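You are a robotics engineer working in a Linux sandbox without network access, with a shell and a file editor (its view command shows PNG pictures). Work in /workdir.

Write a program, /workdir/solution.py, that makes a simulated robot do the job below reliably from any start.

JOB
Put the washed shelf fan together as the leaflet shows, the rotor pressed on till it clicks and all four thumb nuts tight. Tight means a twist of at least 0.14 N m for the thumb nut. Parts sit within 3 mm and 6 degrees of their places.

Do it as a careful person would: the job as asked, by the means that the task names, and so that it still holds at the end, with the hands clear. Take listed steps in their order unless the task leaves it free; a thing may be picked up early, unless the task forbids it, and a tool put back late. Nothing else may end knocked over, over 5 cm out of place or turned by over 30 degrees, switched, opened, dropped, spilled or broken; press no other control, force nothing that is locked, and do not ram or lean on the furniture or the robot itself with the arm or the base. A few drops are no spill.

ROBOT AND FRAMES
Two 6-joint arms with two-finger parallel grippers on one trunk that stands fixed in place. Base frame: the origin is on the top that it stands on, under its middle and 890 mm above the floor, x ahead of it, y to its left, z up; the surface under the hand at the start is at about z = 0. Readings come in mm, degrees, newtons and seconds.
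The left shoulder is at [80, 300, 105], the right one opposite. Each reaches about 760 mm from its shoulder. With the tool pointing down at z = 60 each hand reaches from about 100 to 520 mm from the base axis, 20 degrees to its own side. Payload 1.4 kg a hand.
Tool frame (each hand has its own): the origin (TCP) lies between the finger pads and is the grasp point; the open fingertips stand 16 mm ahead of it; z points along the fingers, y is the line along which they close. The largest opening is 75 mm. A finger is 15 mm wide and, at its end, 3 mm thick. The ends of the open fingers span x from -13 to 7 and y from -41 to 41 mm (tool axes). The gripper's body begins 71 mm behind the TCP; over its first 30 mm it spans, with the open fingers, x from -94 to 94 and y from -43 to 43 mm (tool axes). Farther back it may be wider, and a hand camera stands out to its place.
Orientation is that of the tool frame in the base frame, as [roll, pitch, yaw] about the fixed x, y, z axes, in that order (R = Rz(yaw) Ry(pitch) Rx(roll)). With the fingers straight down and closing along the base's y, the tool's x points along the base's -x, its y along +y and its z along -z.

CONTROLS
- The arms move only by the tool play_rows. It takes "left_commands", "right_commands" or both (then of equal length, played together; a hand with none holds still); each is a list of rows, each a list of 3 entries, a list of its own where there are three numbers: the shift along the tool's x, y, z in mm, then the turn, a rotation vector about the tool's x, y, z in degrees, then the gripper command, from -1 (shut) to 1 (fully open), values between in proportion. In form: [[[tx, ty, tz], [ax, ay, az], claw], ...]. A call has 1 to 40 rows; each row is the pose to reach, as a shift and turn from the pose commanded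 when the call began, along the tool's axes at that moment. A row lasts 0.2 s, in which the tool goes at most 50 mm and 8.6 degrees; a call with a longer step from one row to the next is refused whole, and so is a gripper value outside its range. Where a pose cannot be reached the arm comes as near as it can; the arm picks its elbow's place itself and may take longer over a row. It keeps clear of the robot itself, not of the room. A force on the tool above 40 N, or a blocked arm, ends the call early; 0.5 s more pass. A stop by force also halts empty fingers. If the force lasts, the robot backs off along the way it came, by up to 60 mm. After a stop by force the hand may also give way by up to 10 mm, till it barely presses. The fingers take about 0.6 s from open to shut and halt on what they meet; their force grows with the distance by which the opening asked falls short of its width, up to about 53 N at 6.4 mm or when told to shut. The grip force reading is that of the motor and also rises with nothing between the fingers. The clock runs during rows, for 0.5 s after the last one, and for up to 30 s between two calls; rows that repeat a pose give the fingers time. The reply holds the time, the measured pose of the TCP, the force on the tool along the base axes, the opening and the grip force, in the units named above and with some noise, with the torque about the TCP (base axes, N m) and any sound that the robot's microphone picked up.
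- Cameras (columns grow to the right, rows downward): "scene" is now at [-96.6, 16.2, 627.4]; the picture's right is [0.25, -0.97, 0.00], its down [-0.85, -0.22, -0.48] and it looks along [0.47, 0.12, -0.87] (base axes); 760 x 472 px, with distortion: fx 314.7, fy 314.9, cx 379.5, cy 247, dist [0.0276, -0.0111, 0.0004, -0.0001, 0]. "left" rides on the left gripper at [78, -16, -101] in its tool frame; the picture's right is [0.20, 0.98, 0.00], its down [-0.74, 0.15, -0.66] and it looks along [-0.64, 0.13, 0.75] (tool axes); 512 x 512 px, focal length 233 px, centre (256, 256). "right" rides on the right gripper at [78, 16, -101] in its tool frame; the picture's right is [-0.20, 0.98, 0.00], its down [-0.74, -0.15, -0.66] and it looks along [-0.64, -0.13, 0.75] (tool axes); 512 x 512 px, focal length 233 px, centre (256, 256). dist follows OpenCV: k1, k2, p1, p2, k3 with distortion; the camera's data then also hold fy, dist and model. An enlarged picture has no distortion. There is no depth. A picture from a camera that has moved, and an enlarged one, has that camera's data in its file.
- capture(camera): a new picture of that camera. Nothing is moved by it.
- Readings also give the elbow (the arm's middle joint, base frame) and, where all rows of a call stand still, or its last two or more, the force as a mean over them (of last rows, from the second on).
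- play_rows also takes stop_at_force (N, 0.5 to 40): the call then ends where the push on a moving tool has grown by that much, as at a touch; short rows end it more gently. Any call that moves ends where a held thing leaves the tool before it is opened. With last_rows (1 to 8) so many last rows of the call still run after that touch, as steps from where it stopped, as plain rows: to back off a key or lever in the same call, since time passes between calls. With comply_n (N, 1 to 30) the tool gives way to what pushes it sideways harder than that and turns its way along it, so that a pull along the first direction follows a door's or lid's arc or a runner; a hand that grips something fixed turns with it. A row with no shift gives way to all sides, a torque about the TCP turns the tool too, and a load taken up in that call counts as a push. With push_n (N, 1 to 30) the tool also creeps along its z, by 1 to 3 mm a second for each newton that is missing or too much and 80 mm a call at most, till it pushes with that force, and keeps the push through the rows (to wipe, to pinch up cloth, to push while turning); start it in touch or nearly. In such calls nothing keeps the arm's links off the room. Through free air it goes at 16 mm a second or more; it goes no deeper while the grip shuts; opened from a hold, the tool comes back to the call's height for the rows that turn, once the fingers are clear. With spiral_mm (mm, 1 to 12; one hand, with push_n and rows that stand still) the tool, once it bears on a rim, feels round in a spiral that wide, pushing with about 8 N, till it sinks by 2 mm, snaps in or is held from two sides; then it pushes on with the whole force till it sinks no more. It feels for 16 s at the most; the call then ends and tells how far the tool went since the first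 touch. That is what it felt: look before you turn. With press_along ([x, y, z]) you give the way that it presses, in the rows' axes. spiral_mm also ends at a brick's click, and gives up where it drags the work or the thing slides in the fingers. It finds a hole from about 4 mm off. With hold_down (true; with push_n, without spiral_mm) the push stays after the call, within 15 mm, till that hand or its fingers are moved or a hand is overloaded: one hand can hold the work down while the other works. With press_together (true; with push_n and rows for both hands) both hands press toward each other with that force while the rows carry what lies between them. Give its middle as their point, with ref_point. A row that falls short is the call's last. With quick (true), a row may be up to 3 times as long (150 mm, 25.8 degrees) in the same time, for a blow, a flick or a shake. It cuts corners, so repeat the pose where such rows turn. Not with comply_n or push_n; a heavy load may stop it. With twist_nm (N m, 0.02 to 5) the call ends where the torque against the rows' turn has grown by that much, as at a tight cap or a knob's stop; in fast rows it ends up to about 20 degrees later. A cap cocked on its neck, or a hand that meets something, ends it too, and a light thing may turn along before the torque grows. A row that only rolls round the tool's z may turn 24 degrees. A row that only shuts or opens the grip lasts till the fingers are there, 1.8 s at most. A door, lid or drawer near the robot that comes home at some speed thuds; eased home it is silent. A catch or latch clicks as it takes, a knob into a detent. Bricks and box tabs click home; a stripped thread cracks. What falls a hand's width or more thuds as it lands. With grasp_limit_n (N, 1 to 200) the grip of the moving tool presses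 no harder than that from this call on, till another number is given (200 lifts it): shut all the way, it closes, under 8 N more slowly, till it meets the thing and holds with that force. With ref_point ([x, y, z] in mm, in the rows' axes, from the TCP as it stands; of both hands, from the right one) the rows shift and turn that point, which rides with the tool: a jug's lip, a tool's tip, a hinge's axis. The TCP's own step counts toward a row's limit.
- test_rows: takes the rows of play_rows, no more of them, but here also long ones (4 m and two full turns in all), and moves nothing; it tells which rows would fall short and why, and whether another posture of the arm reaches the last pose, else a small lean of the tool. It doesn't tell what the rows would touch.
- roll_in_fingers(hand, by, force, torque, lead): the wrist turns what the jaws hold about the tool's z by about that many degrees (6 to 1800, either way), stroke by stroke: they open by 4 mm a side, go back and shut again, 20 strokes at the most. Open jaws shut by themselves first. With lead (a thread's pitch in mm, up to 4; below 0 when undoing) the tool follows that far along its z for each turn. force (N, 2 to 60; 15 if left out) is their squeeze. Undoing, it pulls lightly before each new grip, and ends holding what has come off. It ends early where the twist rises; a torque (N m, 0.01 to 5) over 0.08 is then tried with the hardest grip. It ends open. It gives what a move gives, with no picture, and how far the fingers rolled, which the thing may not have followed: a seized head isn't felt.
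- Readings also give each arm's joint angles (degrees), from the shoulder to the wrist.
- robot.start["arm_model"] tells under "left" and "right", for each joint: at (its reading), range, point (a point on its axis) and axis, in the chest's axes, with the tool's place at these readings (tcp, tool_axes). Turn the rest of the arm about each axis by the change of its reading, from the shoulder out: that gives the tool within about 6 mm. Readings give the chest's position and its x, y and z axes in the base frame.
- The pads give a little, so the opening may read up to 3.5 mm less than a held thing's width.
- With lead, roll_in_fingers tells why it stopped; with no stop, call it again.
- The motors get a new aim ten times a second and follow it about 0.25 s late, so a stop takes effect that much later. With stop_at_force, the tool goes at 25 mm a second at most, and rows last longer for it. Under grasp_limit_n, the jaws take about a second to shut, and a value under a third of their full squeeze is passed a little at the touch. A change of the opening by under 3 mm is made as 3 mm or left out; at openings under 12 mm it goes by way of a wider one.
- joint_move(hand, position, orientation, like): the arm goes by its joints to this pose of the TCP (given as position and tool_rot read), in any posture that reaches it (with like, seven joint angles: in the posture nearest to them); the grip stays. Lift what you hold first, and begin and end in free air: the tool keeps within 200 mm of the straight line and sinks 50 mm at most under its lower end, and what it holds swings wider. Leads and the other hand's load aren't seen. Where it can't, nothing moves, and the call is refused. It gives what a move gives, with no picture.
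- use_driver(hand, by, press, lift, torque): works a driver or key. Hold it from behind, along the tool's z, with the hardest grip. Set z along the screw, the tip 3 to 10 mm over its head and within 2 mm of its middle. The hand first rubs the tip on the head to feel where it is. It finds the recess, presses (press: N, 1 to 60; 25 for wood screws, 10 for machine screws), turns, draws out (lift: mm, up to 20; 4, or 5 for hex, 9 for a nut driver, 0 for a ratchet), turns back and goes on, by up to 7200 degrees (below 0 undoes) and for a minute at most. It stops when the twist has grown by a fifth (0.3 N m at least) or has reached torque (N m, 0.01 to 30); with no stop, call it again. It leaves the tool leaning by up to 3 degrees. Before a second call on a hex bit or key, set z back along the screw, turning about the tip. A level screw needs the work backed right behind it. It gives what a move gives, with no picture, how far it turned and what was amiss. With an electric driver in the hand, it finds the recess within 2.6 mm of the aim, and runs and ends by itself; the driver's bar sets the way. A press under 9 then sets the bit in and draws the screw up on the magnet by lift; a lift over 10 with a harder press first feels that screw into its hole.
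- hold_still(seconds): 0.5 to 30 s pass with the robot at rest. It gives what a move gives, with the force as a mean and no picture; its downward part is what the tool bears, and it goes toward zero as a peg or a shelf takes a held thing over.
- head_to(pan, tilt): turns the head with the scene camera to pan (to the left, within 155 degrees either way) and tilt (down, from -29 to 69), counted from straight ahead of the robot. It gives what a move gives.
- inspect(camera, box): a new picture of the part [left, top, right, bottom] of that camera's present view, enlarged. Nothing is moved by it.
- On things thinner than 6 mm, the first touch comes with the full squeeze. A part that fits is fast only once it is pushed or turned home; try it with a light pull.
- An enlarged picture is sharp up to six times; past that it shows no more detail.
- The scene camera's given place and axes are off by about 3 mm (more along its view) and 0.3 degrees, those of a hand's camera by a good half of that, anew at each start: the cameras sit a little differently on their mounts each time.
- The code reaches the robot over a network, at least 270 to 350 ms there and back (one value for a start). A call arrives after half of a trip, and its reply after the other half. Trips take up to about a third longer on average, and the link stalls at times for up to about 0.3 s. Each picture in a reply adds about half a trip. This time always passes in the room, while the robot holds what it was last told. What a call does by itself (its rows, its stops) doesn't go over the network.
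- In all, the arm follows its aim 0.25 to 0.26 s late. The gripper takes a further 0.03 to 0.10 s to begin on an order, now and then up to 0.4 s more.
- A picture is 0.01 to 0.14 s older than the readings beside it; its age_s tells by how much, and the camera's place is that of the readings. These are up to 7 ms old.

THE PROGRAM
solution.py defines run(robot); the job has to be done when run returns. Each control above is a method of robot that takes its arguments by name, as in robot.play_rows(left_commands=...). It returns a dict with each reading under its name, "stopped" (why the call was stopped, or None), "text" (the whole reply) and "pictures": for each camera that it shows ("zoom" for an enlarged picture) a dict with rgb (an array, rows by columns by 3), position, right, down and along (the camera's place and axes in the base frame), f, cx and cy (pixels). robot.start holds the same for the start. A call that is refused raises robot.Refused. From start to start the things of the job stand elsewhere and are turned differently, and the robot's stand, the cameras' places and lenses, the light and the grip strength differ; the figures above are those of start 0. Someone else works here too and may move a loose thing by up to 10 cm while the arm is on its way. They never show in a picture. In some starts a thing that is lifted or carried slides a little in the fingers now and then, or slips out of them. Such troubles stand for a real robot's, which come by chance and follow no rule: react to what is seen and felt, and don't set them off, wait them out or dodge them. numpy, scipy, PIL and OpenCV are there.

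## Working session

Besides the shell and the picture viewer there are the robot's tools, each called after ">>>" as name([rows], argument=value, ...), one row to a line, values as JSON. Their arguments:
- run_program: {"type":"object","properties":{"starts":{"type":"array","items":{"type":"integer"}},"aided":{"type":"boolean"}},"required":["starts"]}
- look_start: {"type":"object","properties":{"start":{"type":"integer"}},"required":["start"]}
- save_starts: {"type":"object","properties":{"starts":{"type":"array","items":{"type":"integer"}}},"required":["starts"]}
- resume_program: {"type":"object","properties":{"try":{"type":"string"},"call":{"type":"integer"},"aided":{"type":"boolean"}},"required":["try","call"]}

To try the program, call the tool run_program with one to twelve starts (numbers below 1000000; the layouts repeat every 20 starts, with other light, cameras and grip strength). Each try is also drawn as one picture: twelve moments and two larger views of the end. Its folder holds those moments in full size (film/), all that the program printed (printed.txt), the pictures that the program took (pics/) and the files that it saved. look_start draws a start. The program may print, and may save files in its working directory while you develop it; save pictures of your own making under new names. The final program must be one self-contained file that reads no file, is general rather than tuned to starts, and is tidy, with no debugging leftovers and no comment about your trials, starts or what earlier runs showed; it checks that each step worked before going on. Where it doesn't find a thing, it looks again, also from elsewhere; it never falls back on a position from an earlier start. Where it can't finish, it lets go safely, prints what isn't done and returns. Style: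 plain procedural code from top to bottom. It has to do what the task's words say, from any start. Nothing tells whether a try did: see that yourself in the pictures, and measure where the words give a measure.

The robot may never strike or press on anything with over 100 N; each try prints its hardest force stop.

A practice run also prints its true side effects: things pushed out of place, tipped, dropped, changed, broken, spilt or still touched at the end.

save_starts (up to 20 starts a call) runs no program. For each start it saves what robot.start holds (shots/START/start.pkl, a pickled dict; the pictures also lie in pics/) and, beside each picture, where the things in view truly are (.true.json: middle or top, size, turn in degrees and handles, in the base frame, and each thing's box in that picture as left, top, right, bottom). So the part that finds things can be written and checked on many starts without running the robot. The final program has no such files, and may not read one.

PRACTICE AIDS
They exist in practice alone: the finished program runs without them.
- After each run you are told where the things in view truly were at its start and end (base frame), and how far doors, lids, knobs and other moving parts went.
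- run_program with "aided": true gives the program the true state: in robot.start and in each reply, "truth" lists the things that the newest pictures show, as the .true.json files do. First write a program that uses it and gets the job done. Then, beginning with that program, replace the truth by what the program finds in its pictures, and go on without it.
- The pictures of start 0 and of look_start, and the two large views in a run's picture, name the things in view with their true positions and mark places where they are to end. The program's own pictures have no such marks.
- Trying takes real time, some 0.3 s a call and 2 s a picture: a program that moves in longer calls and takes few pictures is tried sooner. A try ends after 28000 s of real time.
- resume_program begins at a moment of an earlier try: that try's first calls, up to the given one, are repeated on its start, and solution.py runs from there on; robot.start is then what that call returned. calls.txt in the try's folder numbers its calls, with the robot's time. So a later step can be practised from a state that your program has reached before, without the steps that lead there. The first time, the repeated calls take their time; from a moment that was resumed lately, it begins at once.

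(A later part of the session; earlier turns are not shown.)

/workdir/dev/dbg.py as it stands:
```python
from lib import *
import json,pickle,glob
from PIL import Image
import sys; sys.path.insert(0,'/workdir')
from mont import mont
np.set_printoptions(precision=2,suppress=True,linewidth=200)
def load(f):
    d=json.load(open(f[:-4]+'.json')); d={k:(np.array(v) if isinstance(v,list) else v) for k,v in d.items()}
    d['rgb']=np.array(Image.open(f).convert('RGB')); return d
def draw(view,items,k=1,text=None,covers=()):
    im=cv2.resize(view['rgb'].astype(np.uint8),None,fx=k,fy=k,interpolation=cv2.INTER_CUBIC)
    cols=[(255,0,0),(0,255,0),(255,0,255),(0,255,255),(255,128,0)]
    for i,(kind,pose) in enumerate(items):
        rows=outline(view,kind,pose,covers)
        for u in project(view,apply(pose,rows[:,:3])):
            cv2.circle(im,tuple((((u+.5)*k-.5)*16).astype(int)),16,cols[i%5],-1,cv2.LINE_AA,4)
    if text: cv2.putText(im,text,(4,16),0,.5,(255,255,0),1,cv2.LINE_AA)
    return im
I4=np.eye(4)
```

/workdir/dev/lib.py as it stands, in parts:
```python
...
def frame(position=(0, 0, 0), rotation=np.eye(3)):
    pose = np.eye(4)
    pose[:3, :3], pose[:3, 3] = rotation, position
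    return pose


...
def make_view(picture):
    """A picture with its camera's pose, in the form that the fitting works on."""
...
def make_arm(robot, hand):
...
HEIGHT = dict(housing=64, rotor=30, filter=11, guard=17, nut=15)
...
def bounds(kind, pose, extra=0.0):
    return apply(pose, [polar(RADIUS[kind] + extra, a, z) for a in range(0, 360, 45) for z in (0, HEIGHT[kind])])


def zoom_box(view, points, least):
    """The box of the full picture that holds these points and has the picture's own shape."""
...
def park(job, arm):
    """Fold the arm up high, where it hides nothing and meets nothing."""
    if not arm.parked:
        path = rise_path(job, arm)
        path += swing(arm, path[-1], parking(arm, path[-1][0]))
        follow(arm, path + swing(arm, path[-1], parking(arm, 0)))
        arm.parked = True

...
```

```bash
cd /workdir/runs; cat 016_start0/printed.txt | cut -c1-170 | head -100
```

```text
turn 185.6 pinch [ 2.94 -1.96 71.85] yaw -99.5 F [ 2.1 -1.8  2.3] T [0.0, 0.1, 0.07] w 19.0 22.9 lag6 -0.75
back 188.8 pinch [ 1.68 -2.56 67.41] yaw 99.9 F [ 0.7 -1.9  0.2] T [-0.02, -0.01, -0.02] w 34.0 0.1 lag6 0.28
   truth [([238.0, 23.0, 76.0], 99.0, 0)]
turn 194.2 pinch [ 0.74 -3.09 69.02] yaw -100.0 F [ 0.1 -1.9  1.8] T [0.03, 0.04, 0.1] w 19.5 16.2 lag6 -0.34
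back 197.7 pinch [ 0.57 -1.31 65.08] yaw 100.0 F [ 2.5 -4.6  1.1] T [0.07, -0.01, 0.03] w 33.5 0.0 lag6 0.19
turn 202.9 pinch [-0.08 -3.44 66.85] yaw -99.9 F [ 2.8 -4.7  1.9] T [0.16, 0.13, 0.01] w 19.2 16.1 lag6 -0.55
back 206.4 pinch [ 0.88  0.46 65.99] yaw 99.8 F [ 2.2 -3.6  1.1] T [0.01, 0.03, 0.01] w 34.2 0.1 lag6 0.38
turn 211.4 pinch [-1.64 -3.9  68.08] yaw -99.8 F [ 2.  -3.2  2.7] T [0.11, 0.07, 0.04] w 19.2 15.7 lag6 -0.60
back 214.8 pinch [ 1.01  0.15 65.25] yaw 100.0 F [ 2.2 -2.4  0.3] T [0.02, 0.0, -0.01] w 34.2 0.0 lag6 0.31
   truth [([238.0, 23.0, 75.0], -137.0, 0)]
turn 219.8 pinch [-1.18 -3.37 66.27] yaw -99.9 F [ 1.2 -4.2  3.9] T [0.08, 0.08, 0.04] w 19.6 16.4 lag6 -0.38
back 223.2 pinch [ 0.37 -0.24 62.95] yaw 100.0 F [-0.3 -0.8 -0.6] T [0.03, -0.02, -0.01] w 33.5 0.1 lag6 0.19
turn 228.4 pinch [-0.93 -2.87 64.73] yaw -99.8 F [ 0.3  1.4 -0.9] T [0.02, 0.02, 0.03] w 19.2 15.7 lag6 -0.40
back 231.8 pinch [ 0.2  -0.24 63.94] yaw 100.1 F [ 0.6 -1.3  0.4] T [0.02, 0.01, -0.03] w 34.2 0.2 lag6 0.18
turn 238.4 pinch [-0.74 -3.37 65.69] yaw -99.7 F [-0.3  0.8  1.2] T [-0.02, 0.04, 0.05] w 19.2 16.2 lag6 -0.62
back 241.8 pinch [ 0.13 -0.98 62.75] yaw 99.9 F [ 0.8 -0.9  1.1] T [0.03, 0.03, -0.03] w 34.3 0.2 lag6 0.19
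   truth [([238.0, 23.0, 73.0], -16.0, 0)]
turn 247.8 pinch [-0.57 -3.65 64.55] yaw -99.9 F [ 0.8 -0.8  1.2] T [0.02, 0.02, 0.06] w 19.5 15.4 lag6 -0.35
back 251.2 pinch [-0.27  0.66 62.68] yaw 100.2 F [ 1.2 -2.9  1.2] T [0.0, 0.03, -0.03] w 33.5 0.1 lag6 0.11
turn 257.8 pinch [-1.62 -3.76 64.2 ] yaw -99.9 F [ 1.9 -2.9  1.9] T [0.15, 0.13, 0.06] w 19.2 15.6 lag6 -0.58
back 261.2 pinch [-1.   -0.   61.39] yaw 99.7 F [ 0.1 -1.5  0.7] T [0.0, 0.0, 0.05] w 34.2 0.0 lag6 0.32
turn 266.2 pinch [-0.77 -3.27 63.13] yaw -100.0 F [ 0.9 -2.7  1. ] T [-0.05, 0.02, 0.04] w 19.4 16.1 lag6 -0.40
back 269.6 pinch [ 0.74 -0.38 61.84] yaw 100.1 F [ 1.2 -2.2  0.5] T [0.02, 0.0, -0.04] w 34.4 0.1 lag6 0.23
   truth [([238.0, 23.0, 72.0], 107.0, 0)]
turn 276.9 pinch [ 0.06 -2.42 63.62] yaw -99.9 F [-1.1  1.7  0.2] T [-0.01, -0.01, 0.07] w 19.2 15.1 lag6 -0.30
back 280.2 pinch [ 0.5   0.24 61.57] yaw 100.2 F [ 0.4 -2.4  0.2] T [0.03, -0.01, -0.01] w 34.3 0.0 lag6 0.12
   truth [([238.0, 23.0, 72.0], -89.0, 0)]
   [28 play_rows t=285.2] stopped in row 7 (left hand): the torque grew by the amount asked; the commanded pose is now the measured one []
turn 285.2 pinch [ 1.99 -1.52 60.23] yaw 14.6 F [ 1.8 -1.4  0.5] T [0.03, 0.12, -0.05] w 19.2 16.2 lag6 0.00
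back 287.0 pinch [-0.64 -0.63 60.44] yaw 40.1 F [ 2.1 -2.1 -0.8] T [0.04, 0.0, -0.03] w 34.2 0.1 lag6 0.15
   truth [([238.0, 23.0, 71.0], -178.0, 0)]
CKPT seated call 30
shut 20 289.6 pinch [-1.23  0.01 60.27] yaw 40.3 F [ 3.1 -2.6 -0.2] T [0.05, 0.05, -0.08] w 19.2 15.6 lag6 -0.03
  by 2 290.8 pinch [-1.23  0.5  60.28] yaw 39.4 F [-1.3  1.6  0.5] T [-0.05, 0.04, 0.15] w 19.2 16.1 lag6 -1.23
  by 4 292.0 pinch [-1.07 -0.05 59.98] yaw 37.8 F [-0.8  2.4  0.3] T [0.06, -0.02, 0.1] w 19.2 16.6 lag6 -1.49
  by 6 293.2 pinch [-1.    0.03 60.  ] yaw 35.7 F [-0.6 -0.2 -0.4] T [0.07, 0.0, 0.11] w 19.4 16.8 lag6 -1.56
  by 9 294.4 pinch [-0.83 -0.11 59.67] yaw 32.7 F [-0.1  2.3 -0.5] T [0.09, 0.01, 0.15] w 19.5 16.6 lag6 -1.45
  by 12 295.6 pinch [-0.91  0.45 59.7 ] yaw 29.9 F [-1.6  2.6 -0.2] T [0.01, -0.01, 0.11] w 19.5 17.4 lag6 -1.54
  by 16 296.8 pinch [-1.06  0.36 59.64] yaw 25.6 F [-0.6  1.9  0.6] T [0.03, -0.01, 0.1] w 19.5 17.0 lag6 -1.41
  by 22 298.0 pinch [-0.88  0.11 59.35] yaw 19.1 F [-0.6  1.8 -0.7] T [0.0, 0.01, 0.07] w 19.2 16.2 lag6 -0.90
  by 30 299.7 pinch [-0.38 -0.47 59.73] yaw 11.6 F [0.1 0.7 0.1] T [0.08, -0.01, 0.09] w 19.2 15.8 lag6 -1.47
  by 45 301.1 pinch [-0.68 -0.35 60.09] yaw -3.6 F [-0.7  0.8 -0.5] T [-0.03, -0.04, 0.1] w 19.5 17.8 lag6 -1.09
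   truth [([238.0, 23.0, 71.0], 179.0, 0)]
back 303.5 pinch [-0.85  0.05 61.88] yaw 40.2 F [ 1.5 -2.8  0.6] T [0.01, 0.02, -0.03] w 33.5 0.0 lag6 0.05
   truth [([238.0, 23.0, 71.0], 179.0, 0)]
shut 30 305.7 pinch [-0.66  0.06 61.77] yaw 40.2 F [ 1.2 -2.3 -0.7] T [0.1, -0.05, -0.02] w 18.9 31.3 lag6 0.07
  by 2 306.9 pinch [-0.7   0.12 61.31] yaw 39.8 F [-0.4  2.5  0.5] T [0.03, 0.0, 0.14] w 18.9 31.3 lag6 -1.59
  by 4 308.1 pinch [-0.5  -0.03 61.29] yaw 37.9 F [-0.4  2.1  1.1] T [0.16, 0.07, 0.15] w 18.9 31.3 lag6 -1.72
  by 6 309.3 pinch [-0.62 -0.14 61.23] yaw 36.3 F [-1.5  2.4  0.2] T [0.16, 0.02, 0.12] w 18.9 30.6 lag6 -2.04
  by 9 310.5 pinch [-0.62  0.05 61.08] yaw 33.3 F [-2.2  4.1  0.2] T [0.05, -0.03, 0.22] w 19.0 32.0 lag6 -1.98
  by 12 311.8 pinch [-0.56 -0.07 61.56] yaw 30.5 F [ 0.3 -1.1  0.3] T [0.16, 0.05, 0.21] w 19.0 31.8 lag6 -2.20
  by 16 312.9 pinch [-0.35 -0.34 60.88] yaw 26.8 F [-1.1  1.1  0.5] T [0.15, 0.0, 0.24] w 19.0 31.6 lag6 -2.55
  by 22 314.2 pinch [-0.46 -0.18 60.82] yaw 20.2 F [-3.2  3.7 -0.7] T [0.12, -0.07, 0.17] w 19.2 33.2 lag6 -2.00
  by 30 315.4 pinch [-0.83  0.38 61.04] yaw 11.5 F [-1.2  1.9  0.2] T [0.05, -0.05, 0.16] w 19.2 33.4 lag6 -1.35
  by 45 316.8 pinch [-0.31 -0.75 61.16] yaw -2.7 F [-1.6  1.5  0.8] T [0.04, -0.1, 0.2] w 19.0 31.5 lag6 -2.08
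   truth [([238.0, 23.0, 71.0], 168.0, 0)]
back 319.2 pinch [ 0.22  0.12 61.49] yaw 40.2 F [ 1.3 -1.5 -0.2] T [0.0, 0.03, -0.03] w 34.0 0.0 lag6 0.10
   truth [([238.0, 23.0, 71.0], 168.0, 0)]
shut 40 321.4 pinch [ 0.32  0.04 61.57] yaw 40.4 F [ 1.2 -3.1  1.4] T [0.22, 0.01, -0.06] w 19.2 35.7 lag6 -0.04
  by 2 322.6 pinch [-0.22 -0.27 60.9 ] yaw 39.7 F [-0.9  2.   0.4] T [-0.08, 0.03, 0.13] w 19.2 36.7 lag6 -1.45
  by 4 323.8 pinch [-0.64 -0.43 60.88] yaw 37.6 F [0.  2.1 0.2] T [0.05, -0.02, 0.11] w 19.1 35.7 lag6 -1.30
  by 6 325.0 pinch [-0.57 -0.31 60.98] yaw 35.4 F [ 0.6 -0.1  1.5] T [0.07, 0.03, 0.09] w 19.0 35.0 lag6 -1.22
  by 9 326.2 pinch [-0.64 -0.46 60.64] yaw 32.4 F [-1.6  1.8 -0.2] T [0.04, -0.04, 0.13] w 18.9 34.8 lag6 -1.07
  by 12 327.4 pinch [-0.25 -0.02 60.64] yaw 29.9 F [-2.1  2.4 -0.5] T [0.17, -0.05, 0.13] w 18.8 34.9 lag6 -1.44
  by 16 328.6 pinch [-0.37 -0.21 60.64] yaw 26.5 F [-2.2  1.2 -0.4] T [0.22, -0.03, 0.2] w 19.0 34.5 lag6 -2.04
  by 22 329.9 pinch [-0.43 -0.19 60.7 ] yaw 20.6 F [-1.7  1.7  0.9] T [0.09, -0.01, 0.28] w 19.1 36.1 lag6 -2.24
  by 30 331.2 pinch [-0.63 -0.07 60.63] yaw 12.0 F [-2.4  3.  -1.1] T [0.07, -0.1, 0.25] w 19.2 36.4 lag6 -1.72
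  by 45 332.7 pinch [-0.41 -0.46 61.08] yaw -3.2 F [ 0.9 -4.1  1.6] T [0.1, -0.07, 0.2] w 18.9 35.1 lag6 -1.48
   truth [([238.0, 23.0, 71.0], 163.0, 0)]
back 335.2 pinch [ 0.58  0.32 60.48] yaw 40.1 F [ 2.6 -1.4  0.9] T [0.01, -0.03, -0.06] w 33.9 0.1 lag6 0.22
   truth [([238.0, 23.0, 71.0], 163.0, 0)]
shut 200 337.0 pinch [ 0.54  0.13 60.35] yaw 40.3 F [ 1.4 -3.5  1. ] T [0.17, 0.02, -0.05] w 19.2 53.3 lag6 0.07
  by 2 338.1 pinch [ 0.08  0.02 59.87] yaw 39.9 F [0.4 1.3 0.7] T [0.16, 0.02, 0.15] w 19.2 53.4 lag6 -1.53
  by 4 339.4 pinch [-0.06  0.03 59.83] yaw 38.3 F [-1.   2.1  0.1] T [0.2, 0.03, 0.17] w 19.2 52.8 lag6 -1.86
  by 6 340.5 pinch [-0.23  0.08 59.86] yaw 35.9 F [-1.4  1.5  0.3] T [0.14, -0.01, 0.18] w 19.1 53.5 lag6 -1.82
  by 9 341.8 pinch [-0.57 -0.21 59.74] yaw 32.9 F [-0.9  1.7  0. ] T [0.15, -0.03, 0.15] w 19.0 52.9 lag6 -1.59
  by 12 342.9 pinch [-0.25 -0.26 59.77] yaw 29.5 F [-1.5  3.1  0.2] T [0.06, -0.04, 0.18] w 18.9 52.9 lag6 -1.34
  by 16 344.1 pinch [ 0.07 -0.22 59.81] yaw 25.9 F [-1.2  2.5  0.3] T [0.17, 0.02, 0.17] w 18.7 52.8 lag6 -1.70
  by 22 345.6 pinch [-0.14 -0.38 59.98] yaw 20.9 F [-0.9  2.3 -0.8] T [0.23, 0.02, 0.31] w 18.7 53.2 lag6 -2.58
  by 30 346.7 pinch [-0.09 -0.98 59.94] yaw 13.3 F [-1.6  2.6 -0.2] T [0.16, -0.08, 0.33] w 18.8 53.0 lag6 -3.01
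  by 45 348.1 pinch [ 0.19 -1.46 60.73] yaw -2.2 F [ 1.2 -1.9  0. ] T [0.1, -0.12, 0.35] w 19.1 53.2 lag6 -2.62
   truth [([238.0, 23.0, 71.0], 148.0, 0)]
back 350.6 pinch [-1.61  0.3  60.41] yaw 40.1 F [ 0.1 -1.5  0.8] T [0.03, 0.0, -0.02] w 34.1 0.1 lag6 0.08
   truth [([238.0, 23.0, 71.0], 148.0, 0)]
```

```bash
cd /workdir
cat > solution.py <<'E'
import sys; sys.path.insert(0,'/workdir/dev')
import devlog
from lib import *
import lib, pickle
def run(robot):
    job=SimpleNamespace(arms=[make_arm(robot,h) for h in('left','right')],housing=frame((300,0,12)))
    for a in job.arms: park(job,a)
    r=robot.head_to(pan=0,tilt=58)
    print(r['pictures'].keys())
    r=robot.capture(camera='scene')
    full=make_view(r['pictures']['scene']); T=r['truth']
    out=dict(truth=T,full=r['pictures']['scene'],zooms=[])
    def zoom(points,least):
        r=robot.inspect(camera='scene',box=zoom_box(full,np.array(points),least)); return r['pictures']['zoom']
    out['wide']=zoom([[x,y,0] for x,y in((90,-330),(90,330),(560,-400),(560,400))],.2)
    for t in T:
        for k in('housing','rotor','filter','guard','nut'):
            if k in t['name']:
                out['zooms'].append((k,t,zoom(bounds(k,frame(np.array(t['centre'])-Z*HEIGHT[k]/2),20),1/6)))
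    pickle.dump(out,open('survey.pkl','wb'))
E
```

```text
(no output)
```

>>> run_program(starts=[20,21,22,23,24,25,26,27,28,29,30,31], aided=true)

```text
start 20: the program ran to its end; ended at 13 s after 13 calls; force stops 0; side effects: none; picture: runs/017_start20/film.png
truly, at the start (base frame, mm): dust filter middle [212.0, -210.0, 18.0], turned -86.0 degrees; wire guard middle [143.0, -23.0, 19.0], turned 101.0 degrees; seven-vane rotor middle [167.0, 161.0, 27.0], turned 45.0 degrees; thumb nut middle [319.0, 150.0, 20.0], turned -132.0 degrees; thumb nut middle [443.0, 216.0, 20.0], turned -31.0 degrees; thumb nut middle [377.0, 29.0, 20.0], turned -171.0 degrees; thumb nut middle [417.0, 109.0, 20.0], turned -126.0 degrees; fan leaflet middle [547.0, -100.0, 133.0], turned -90.0 degrees; misting bottle trigger middle [219.0, 458.0, 184.0], turned to -0.0 degrees (shut 0.0, open 20.0); misting bottle middle [189.0, 463.0, 114.0], turned 170.0 degrees; fan housing middle [290.0, -30.0, 44.0], turned -90.0 degrees; fan work board middle [290.0, -30.0, 12.0], turned -90.0 degrees
truly, at the end (base frame, mm): dust filter middle [212.0, -210.0, 18.0], turned -86.0 degrees; wire guard middle [143.0, -23.0, 19.0], turned 101.0 degrees; seven-vane rotor middle [167.0, 161.0, 27.0], turned 45.0 degrees; thumb nut middle [319.0, 150.0, 20.0], turned -132.0 degrees; thumb nut middle [443.0, 216.0, 20.0], turned -31.0 degrees; thumb nut middle [377.0, 29.0, 20.0], turned -171.0 degrees; thumb nut middle [417.0, 109.0, 20.0], turned -126.0 degrees; misting bottle trigger middle [219.0, 458.0, 184.0], turned to -0.0 degrees (shut 0.0, open 20.0); misting bottle middle [189.0, 463.0, 114.0], turned 170.0 degrees; fan leaflet middle [547.0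, -100.0, 133.0], turned -90.0 degrees; fan housing middle [290.0, -30.0, 44.0], turned -90.0 degrees
truly, parts that move: misting bottle trigger turns from 0 (shut) to 20 (open) degrees: -0 at the start, -0 to -0 on the way, -0 at the end
dict_keys([])

start 21: the program ran to its end; ended at 13 s after 13 calls; force stops 0; side effects: none; picture: runs/017_start21/film.png
truly, at the start (base frame, mm): dust filter middle [219.0, -383.0, 18.0], turned 34.0 degrees; wire guard middle [422.0, -310.0, 20.0], turned -95.0 degrees; seven-vane rotor middle [325.0, 138.0, 25.0], turned -172.0 degrees; thumb nut middle [493.0, 85.0, 20.0], turned 104.0 degrees; thumb nut middle [196.0, -77.0, 20.0], turned -117.0 degrees; thumb nut middle [164.0, 9.0, 10.0], turned -90.0 degrees; thumb nut middle [464.0, -36.0, 20.0], turned -81.0 degrees; misting bottle trigger middle [269.0, 358.0, 184.0], turned to -0.0 degrees (shut 0.0, open 20.0); misting bottle middle [239.0, 363.0, 114.0], turned 170.0 degrees; fan housing middle [340.0, -130.0, 44.0], turned -90.0 degrees; fan work board middle [340.0, -130.0, 12.0], turned -90.0 degrees; fan leaflet middle [597.0, -200.0, 133.0], turned -90.0 degrees
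truly, at the end (base frame, mm): dust filter middle [219.0, -383.0, 18.0], turned 34.0 degrees; wire guard middle [422.0, -310.0, 20.0], turned -95.0 degrees; seven-vane rotor middle [325.0, 138.0, 25.0], turned -172.0 degrees; thumb nut middle [493.0, 85.0, 20.0], turned 104.0 degrees; thumb nut middle [196.0, -77.0, 20.0], turned -117.0 degrees; thumb nut middle [164.0, 9.0, 10.0], turned -90.0 degrees; thumb nut middle [464.0, -36.0, 20.0], turned -81.0 degrees; misting bottle trigger middle [269.0, 358.0, 184.0], turned to -0.0 degrees (shut 0.0, open 20.0); misting bottle middle [239.0, 363.0, 114.0], turned 170.0 degrees; fan housing middle [340.0, -130.0, 44.0], turned -90.0 degrees; fan leaflet middle [597.0, -200.0, 133.0], turned -90.0 degrees; fan work board middle [340.0, -130.0, 12.0], turned -90.0 degrees
truly, parts that move: misting bottle trigger turns from 0 (shut) to 20 (open) degrees: -0 at the start, -0 to -0 on the way, -0 at the end
dict_keys([])

start 22: the program ran to its end; ended at 13 s after 12 calls; force stops 0; side effects: none; picture: runs/017_start22/film.png
truly, at the start (base frame, mm): dust filter middle [224.0, -198.0, 18.0], turned 145.0 degrees; wire guard middle [422.0, -210.0, 20.0], turned -95.0 degrees; seven-vane rotor middle [294.0, 224.0, 27.0], turned 148.0 degrees; thumb nut middle [533.0, 180.0, 8.0], turned 46.0 degrees; thumb nut middle [206.0, 69.0, 20.0], turned 142.0 degrees; thumb nut middle [420.0, 260.0, 8.0], turned -15.0 degrees; thumb nut middle [397.0, 160.0, 20.0], turned -45.0 degrees; misting bottle middle [239.0, 463.0, 114.0], turned 170.0 degrees; fan leaflet middle [597.0, -100.0, 133.0], turned -90.0 degrees; fan housing middle [340.0, -30.0, 44.0], turned -90.0 degrees; fan work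 board middle [340.0, -30.0, 12.0], turned -90.0 degrees
truly, at the end (base frame, mm): dust filter middle [224.0, -198.0, 18.0], turned 145.0 degrees; wire guard middle [422.0, -210.0, 20.0], turned -95.0 degrees; seven-vane rotor middle [294.0, 224.0, 27.0], turned 148.0 degrees; thumb nut middle [533.0, 180.0, 8.0], turned 46.0 degrees; thumb nut middle [206.0, 69.0, 20.0], turned 142.0 degrees; thumb nut middle [420.0, 260.0, 8.0], turned -15.0 degrees; thumb nut middle [397.0, 160.0, 20.0], turned -45.0 degrees; misting bottle trigger middle [269.0, 458.0, 184.0], turned to -0.0 degrees (shut 0.0, open 20.0); misting bottle middle [239.0, 463.0, 114.0], turned 170.0 degrees
truly, parts that move: misting bottle trigger turns from 0 (shut) to 20 (open) degrees: -0 at the start, -0 to -0 on the way, -0 at the end
dict_keys([])

start 23: the program ran to its end; ended at 13 s after 13 calls; force stops 0; side effects: none; picture: runs/017_start23/film.png
truly, at the start (base frame, mm): dust filter middle [174.0, -146.0, 17.0], turned -93.0 degrees; wire guard middle [415.0, -150.0, 20.0], turned 95.0 degrees; seven-vane rotor middle [184.0, 78.0, 27.0], turned -84.0 degrees; thumb nut middle [444.0, 57.0, 20.0], turned 176.0 degrees; thumb nut middle [194.0, 198.0, 20.0], turned -169.0 degrees; thumb nut middle [352.0, 278.0, 20.0], turned 5.0 degrees; thumb nut middle [292.0, 303.0, 20.0], turned -85.0 degrees; fan housing middle [340.0, 70.0, 44.0], turned -90.0 degrees; fan work board middle [340.0, 70.0, 12.0], turned -90.0 degrees; misting bottle trigger middle [269.0, 558.0, 184.0], turned to -0.0 degrees (shut 0.0, open 20.0); misting bottle middle [239.0, 563.0, 114.0], turned 170.0 degrees; fan leaflet middle [597.0, 0.0, 133.0], turned -90.0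 degrees
truly, at the end (base frame, mm): dust filter middle [174.0, -146.0, 17.0], turned -93.0 degrees; wire guard middle [415.0, -150.0, 20.0], turned 95.0 degrees; seven-vane rotor middle [184.0, 78.0, 27.0], turned -84.0 degrees; thumb nut middle [444.0, 57.0, 20.0], turned 176.0 degrees; thumb nut middle [194.0, 198.0, 20.0], turned -169.0 degrees; thumb nut middle [352.0, 278.0, 20.0], turned 5.0 degrees; thumb nut middle [292.0, 303.0, 20.0], turned -85.0 degrees; misting bottle trigger middle [269.0, 558.0, 184.0], turned to -0.0 degrees (shut 0.0, open 20.0); misting bottle middle [239.0, 563.0, 114.0], turned 170.0 degrees; fan housing middle [340.0, 70.0, 44.0], turned -90.0 degrees; fan work board middle [340.0, 70.0, 12.0], turned -90.0 degrees
truly, parts that move: misting bottle trigger turns from 0 (shut) to 20 (open) degrees: -0 at the start, -0 to -0 on the way, -0 at the end
dict_keys([])

start 24: the program ran to its end; ended at 14 s after 13 calls; force stops 0; side effects: none; picture: runs/017_start24/film.png
truly, at the start (base frame, mm): dust filter middle [194.0, -132.0, 18.0], turned -27.0 degrees; wire guard middle [422.0, -110.0, 20.0], turned -95.0 degrees; seven-vane rotor middle [171.0, 186.0, 25.0], turned -78.0 degrees; thumb nut middle [359.0, 188.0, 20.0], turned 78.0 degrees; thumb nut middle [203.0, 70.0, 20.0], turned 154.0 degrees; thumb nut middle [408.0, 189.0, 20.0], turned 16.0 degrees; thumb nut middle [457.0, 119.0, 20.0], turned -32.0 degrees; fan housing middle [340.0, 70.0, 44.0], turned -90.0 degrees; fan work board middle [340.0, 70.0, 12.0], turned -90.0 degrees; misting bottle middle [239.0, 563.0, 114.0], turned 170.0 degrees; fan leaflet middle [597.0, 0.0, 133.0], turned -90.0 degrees
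truly, at the end (base frame, mm): dust filter middle [194.0, -132.0, 18.0], turned -27.0 degrees; wire guard middle [422.0, -110.0, 20.0], turned -95.0 degrees; seven-vane rotor middle [171.0, 186.0, 25.0], turned -78.0 degrees; thumb nut middle [359.0, 188.0, 20.0], turned 78.0 degrees; thumb nut middle [203.0, 70.0, 20.0], turned 154.0 degrees; thumb nut middle [408.0, 189.0, 20.0], turned 16.0 degrees; thumb nut middle [457.0, 119.0, 20.0], turned -32.0 degrees; misting bottle trigger middle [269.0, 558.0, 184.0], turned to -0.0 degrees (shut 0.0, open 20.0); misting bottle middle [239.0, 563.0, 114.0], turned 170.0 degrees; fan housing middle [340.0, 70.0, 44.0], turned -90.0 degrees; fan work board middle [340.0, 70.0, 12.0], turned -90.0 degrees
truly, parts that move: misting bottle trigger turns from 0 (shut) to 20 (open) degrees: -0 at the start, -0 to -0 on the way, -0 at the end
dict_keys([])

start 25: the program ran to its end; ended at 12 s after 12 calls; force stops 0; side effects: none; picture: runs/017_start25/film.png
truly, at the start (base frame, mm): dust filter middle [187.0, -233.0, 18.0], turned -7.0 degrees; wire guard middle [391.0, -260.0, 20.0], turned 169.0 degrees; seven-vane rotor middle [191.0, 109.0, 27.0], turned 123.0 degrees; thumb nut middle [450.0, 174.0, 20.0], turned -148.0 degrees; thumb nut middle [400.0, 227.0, 20.0], turned 93.0 degrees; thumb nut middle [241.0, -12.0, 20.0], turned 74.0 degrees; thumb nut middle [450.0, 1.0, 20.0], turned 154.0 degrees; misting bottle middle [239.0, 463.0, 114.0], turned 170.0 degrees; fan leaflet middle [597.0, -100.0, 133.0], turned -90.0 degrees; fan housing middle [340.0, -30.0, 44.0], turned -90.0 degrees; fan work board middle [340.0, -30.0, 12.0], turned -90.0 degrees
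truly, at the end (base frame, mm): dust filter middle [187.0, -233.0, 18.0], turned -7.0 degrees; wire guard middle [391.0, -260.0, 20.0], turned 169.0 degrees; seven-vane rotor middle [191.0, 109.0, 27.0], turned 123.0 degrees; thumb nut middle [450.0, 174.0, 20.0], turned -148.0 degrees; thumb nut middle [400.0, 227.0, 20.0], turned 93.0 degrees; thumb nut middle [241.0, -12.0, 20.0], turned 74.0 degrees; thumb nut middle [450.0, 1.0, 20.0], turned 154.0 degrees; misting bottle trigger middle [269.0, 458.0, 184.0], turned to -0.0 degrees (shut 0.0, open 20.0); misting bottle middle [239.0, 463.0, 114.0], turned 170.0 degrees
truly, parts that move: misting bottle trigger turns from 0 (shut) to 20 (open) degrees: -0 at the start, -0 to -0 on the way, -0 at the end
dict_keys([])

start 26: the program ran to its end; ended at 12 s after 12 calls; force stops 0; side effects: none; picture: runs/017_start26/film.png
truly, at the start (base frame, mm): dust filter middle [246.0, -230.0, 18.0], turned -52.0 degrees; wire guard middle [416.0, -175.0, 20.0], turned 178.0 degrees; seven-vane rotor middle [191.0, 165.0, 27.0], turned -110.0 degrees; thumb nut middle [222.0, -49.0, 20.0], turned 31.0 degrees; thumb nut middle [563.0, 154.0, 10.0], turned -15.0 degrees; thumb nut middle [254.0, 49.0, 20.0], turned -174.0 degrees; thumb nut middle [371.0, 85.0, 20.0], turned 75.0 degrees; misting bottle middle [239.0, 463.0, 114.0], turned 170.0 degrees; fan leaflet middle [597.0, -100.0, 133.0], turned -90.0 degrees; fan housing middle [340.0, -30.0, 44.0], turned -90.0 degrees; fan work board middle [340.0, -30.0, 12.0], turned -90.0 degrees
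truly, at the end (base frame, mm): dust filter middle [246.0, -230.0, 18.0], turned -52.0 degrees; wire guard middle [416.0, -175.0, 20.0], turned 178.0 degrees; seven-vane rotor middle [191.0, 165.0, 27.0], turned -110.0 degrees; thumb nut middle [222.0, -49.0, 20.0], turned 31.0 degrees; thumb nut middle [563.0, 154.0, 10.0], turned -15.0 degrees; thumb nut middle [254.0, 49.0, 20.0], turned -174.0 degrees; thumb nut middle [371.0, 85.0, 20.0], turned 75.0 degrees; misting bottle trigger middle [269.0, 458.0, 184.0], turned to -0.0 degrees (shut 0.0, open 20.0); misting bottle middle [239.0, 463.0, 114.0], turned 170.0 degrees
truly, parts that move: misting bottle trigger turns from 0 (shut) to 20 (open) degrees: -0 at the start, -0 to -0 on the way, -0 at the end
dict_keys([])

start 27: the program ran to its end; ended at 13 s after 12 calls; force stops 0; side effects: none; picture: runs/017_start27/film.png
truly, at the start (base frame, mm): dust filter middle [213.0, -200.0, 18.0], turned 108.0 degrees; wire guard middle [382.0, -244.0, 20.0], turned 105.0 degrees; seven-vane rotor middle [283.0, 196.0, 27.0], turned 97.0 degrees; thumb nut middle [194.0, 157.0, 20.0], turned -5.0 degrees; thumb nut middle [254.0, 0.0, 20.0], turned 59.0 degrees; thumb nut middle [472.0, -81.0, 20.0], turned -23.0 degrees; thumb nut middle [429.0, 150.0, 20.0], turned 152.0 degrees; misting bottle middle [239.0, 463.0, 114.0], turned 170.0 degrees; fan leaflet middle [597.0, -100.0, 133.0], turned -90.0 degrees; fan housing middle [340.0, -30.0, 44.0], turned -90.0 degrees; fan work board middle [340.0, -30.0, 12.0], turned -90.0 degrees
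truly, at the end (base frame, mm): dust filter middle [213.0, -200.0, 18.0], turned 108.0 degrees; wire guard middle [382.0, -244.0, 20.0], turned 105.0 degrees; seven-vane rotor middle [283.0, 196.0, 27.0], turned 97.0 degrees; thumb nut middle [194.0, 157.0, 20.0], turned -5.0 degrees; thumb nut middle [254.0, 0.0, 20.0], turned 59.0 degrees; thumb nut middle [472.0, -81.0, 20.0], turned -23.0 degrees; thumb nut middle [429.0, 150.0, 20.0], turned 152.0 degrees; misting bottle trigger middle [269.0, 458.0, 184.0], turned to -0.0 degrees (shut 0.0, open 20.0); misting bottle middle [239.0, 463.0, 114.0], turned 170.0 degrees
truly, parts that move: misting bottle trigger turns from 0 (shut) to 20 (open) degrees: -0 at the start, -0 to -0 on the way, -0 at the end
dict_keys([])

start 28: the program ran to its end; ended at 14 s after 12 calls; force stops 0; side effects: none; picture: runs/017_start28/film.png
truly, at the start (base frame, mm): dust filter middle [128.0, -119.0, 17.0], turned -16.0 degrees; wire guard middle [372.0, -160.0, 20.0], turned -95.0 degrees; seven-vane rotor middle [154.0, 67.0, 27.0], turned -80.0 degrees; thumb nut middle [180.0, 206.0, 20.0], turned 125.0 degrees; thumb nut middle [396.0, 237.0, 20.0], turned 16.0 degrees; thumb nut middle [423.0, 42.0, 20.0], turned 169.0 degrees; thumb nut middle [264.0, 218.0, 20.0], turned 177.0 degrees; misting bottle trigger middle [219.0, 508.0, 184.0], turned to -0.0 degrees (shut 0.0, open 20.0); fan leaflet middle [547.0, -50.0, 133.0], turned -90.0 degrees; fan housing middle [290.0, 20.0, 44.0], turned -90.0 degrees; misting bottle middle [189.0, 513.0, 114.0], turned 170.0 degrees; fan work board middle [290.0, 20.0, 12.0], turned -90.0 degrees
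truly, at the end (base frame, mm): dust filter middle [128.0, -119.0, 17.0], turned -16.0 degrees; wire guard middle [372.0, -160.0, 20.0], turned -95.0 degrees; seven-vane rotor middle [154.0, 67.0, 27.0], turned -80.0 degrees; thumb nut middle [180.0, 206.0, 20.0], turned 125.0 degrees; thumb nut middle [396.0, 237.0, 20.0], turned 16.0 degrees; thumb nut middle [423.0, 42.0, 20.0], turned 169.0 degrees; thumb nut middle [264.0, 218.0, 20.0], turned 177.0 degrees; misting bottle trigger middle [219.0, 508.0, 184.0], turned to -0.0 degrees (shut 0.0, open 20.0); misting bottle middle [189.0, 513.0, 114.0], turned 170.0 degrees
truly, parts that move: misting bottle trigger turns from 0 (shut) to 20 (open) degrees: -0 at the start, -0 to -0 on the way, -0 at the end
dict_keys([])

start 29: the program ran to its end; ended at 14 s after 13 calls; force stops 0; side effects: none; picture: runs/017_start29/film.png
truly, at the start (base frame, mm): dust filter middle [204.0, -109.0, 18.0], turned 119.0 degrees; wire guard middle [383.0, -140.0, 20.0], turned -23.0 degrees; seven-vane rotor middle [204.0, 141.0, 27.0], turned -101.0 degrees; thumb nut middle [376.0, 187.0, 20.0], turned -109.0 degrees; thumb nut middle [457.0, 9.0, 20.0], turned -167.0 degrees; thumb nut middle [382.0, 305.0, 20.0], turned -47.0 degrees; thumb nut middle [297.0, 263.0, 20.0], turned 39.0 degrees; fan housing middle [340.0, 70.0, 44.0], turned -90.0 degrees; fan work board middle [340.0, 70.0, 12.0], turned -90.0 degrees; misting bottle trigger middle [269.0, 558.0, 184.0], turned to -0.0 degrees (shut 0.0, open 20.0); misting bottle middle [239.0, 563.0, 114.0], turned 170.0 degrees; fan leaflet middle [597.0, 0.0, 133.0], turned -90.0 degrees
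truly, at the end (base frame, mm): dust filter middle [204.0, -109.0, 18.0], turned 119.0 degrees; wire guard middle [383.0, -140.0, 20.0], turned -23.0 degrees; seven-vane rotor middle [204.0, 141.0, 27.0], turned -101.0 degrees; thumb nut middle [376.0, 187.0, 20.0], turned -109.0 degrees; thumb nut middle [457.0, 9.0, 20.0], turned -167.0 degrees; thumb nut middle [382.0, 305.0, 20.0], turned -47.0 degrees; thumb nut middle [297.0, 263.0, 20.0], turned 39.0 degrees; misting bottle trigger middle [269.0, 558.0, 184.0], turned to -0.0 degrees (shut 0.0, open 20.0); misting bottle middle [239.0, 563.0, 114.0], turned 170.0 degrees; fan housing middle [340.0, 70.0, 44.0], turned -90.0 degrees; fan work board middle [340.0, 70.0, 12.0], turned -90.0 degrees
truly, parts that move: misting bottle trigger turns from 0 (shut) to 20 (open) degrees: -0 at the start, -0 to -0 on the way, -0 at the end
dict_keys([])

start 30: the program ran to its end; ended at 13 s after 12 calls; force stops 0; side effects: none; picture: runs/017_start30/film.png
truly, at the start (base frame, mm): dust filter middle [244.0, -247.0, 18.0], turned -147.0 degrees; wire guard middle [422.0, -210.0, 20.0], turned -95.0 degrees; seven-vane rotor middle [173.0, 134.0, 26.0], turned 151.0 degrees; thumb nut middle [298.0, 90.0, 20.0], turned 169.0 degrees; thumb nut middle [478.0, 227.0, 20.0], turned -175.0 degrees; thumb nut middle [246.0, -66.0, 20.0], turned -120.0 degrees; thumb nut middle [376.0, 70.0, 20.0], turned 12.0 degrees; misting bottle middle [239.0, 463.0, 114.0], turned 170.0 degrees; fan leaflet middle [597.0, -100.0, 133.0], turned -90.0 degrees; fan housing middle [340.0, -30.0, 44.0], turned -90.0 degrees; fan work board middle [340.0, -30.0, 12.0], turned -90.0 degrees
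truly, at the end (base frame, mm): dust filter middle [244.0, -247.0, 18.0], turned -147.0 degrees; wire guard middle [422.0, -210.0, 20.0], turned -95.0 degrees; seven-vane rotor middle [173.0, 134.0, 26.0], turned 151.0 degrees; thumb nut middle [298.0, 90.0, 20.0], turned 169.0 degrees; thumb nut middle [478.0, 227.0, 20.0], turned -175.0 degrees; thumb nut middle [246.0, -66.0, 20.0], turned -120.0 degrees; thumb nut middle [376.0, 70.0, 20.0], turned 12.0 degrees; misting bottle trigger middle [269.0, 458.0, 184.0], turned to -0.0 degrees (shut 0.0, open 20.0); misting bottle middle [239.0, 463.0, 114.0], turned 170.0 degrees
truly, parts that move: misting bottle trigger turns from 0 (shut) to 20 (open) degrees: -0 at the start, -0 to -0 on the way, -0 at the end
dict_keys([])

start 31: the program ran to its end; ended at 13 s after 13 calls; force stops 0; side effects: none; picture: runs/017_start31/film.png
truly, at the start (base frame, mm): dust filter middle [181.0, -125.0, 18.0], turned 5.0 degrees; wire guard middle [344.0, -124.0, 20.0], turned 162.0 degrees; seven-vane rotor middle [301.0, 266.0, 27.0], turned 21.0 degrees; thumb nut middle [148.0, 0.0, 8.0], turned -9.0 degrees; thumb nut middle [190.0, 136.0, 20.0], turned 64.0 degrees; thumb nut middle [247.0, 171.0, 20.0], turned 21.0 degrees; thumb nut middle [447.0, 322.0, 20.0], turned 91.0 degrees; fan housing middle [340.0, 70.0, 44.0], turned -90.0 degrees; fan work board middle [340.0, 70.0, 12.0], turned -90.0 degrees; misting bottle trigger middle [269.0, 558.0, 184.0], turned to -0.0 degrees (shut 0.0, open 20.0); misting bottle middle [239.0, 563.0, 114.0], turned 170.0 degrees; fan leaflet middle [597.0, 0.0, 133.0], turned -90.0 degrees
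truly, at the end (base frame, mm): dust filter middle [181.0, -125.0, 18.0], turned 5.0 degrees; wire guard middle [344.0, -124.0, 20.0], turned 162.0 degrees; seven-vane rotor middle [301.0, 266.0, 27.0], turned 21.0 degrees; thumb nut middle [148.0, 0.0, 8.0], turned -9.0 degrees; thumb nut middle [190.0, 136.0, 20.0], turned 64.0 degrees; thumb nut middle [247.0, 171.0, 20.0], turned 21.0 degrees; thumb nut middle [447.0, 322.0, 20.0], turned 91.0 degrees; misting bottle trigger middle [269.0, 558.0, 184.0], turned to -0.0 degrees (shut 0.0, open 20.0); misting bottle middle [239.0, 563.0, 114.0], turned 170.0 degrees; fan housing middle [340.0, 70.0, 44.0], turned -90.0 degrees
truly, parts that move: misting bottle trigger turns from 0 (shut) to 20 (open) degrees: -0 at the start, -0 to -0 on the way, -0 at the end
dict_keys([])
```

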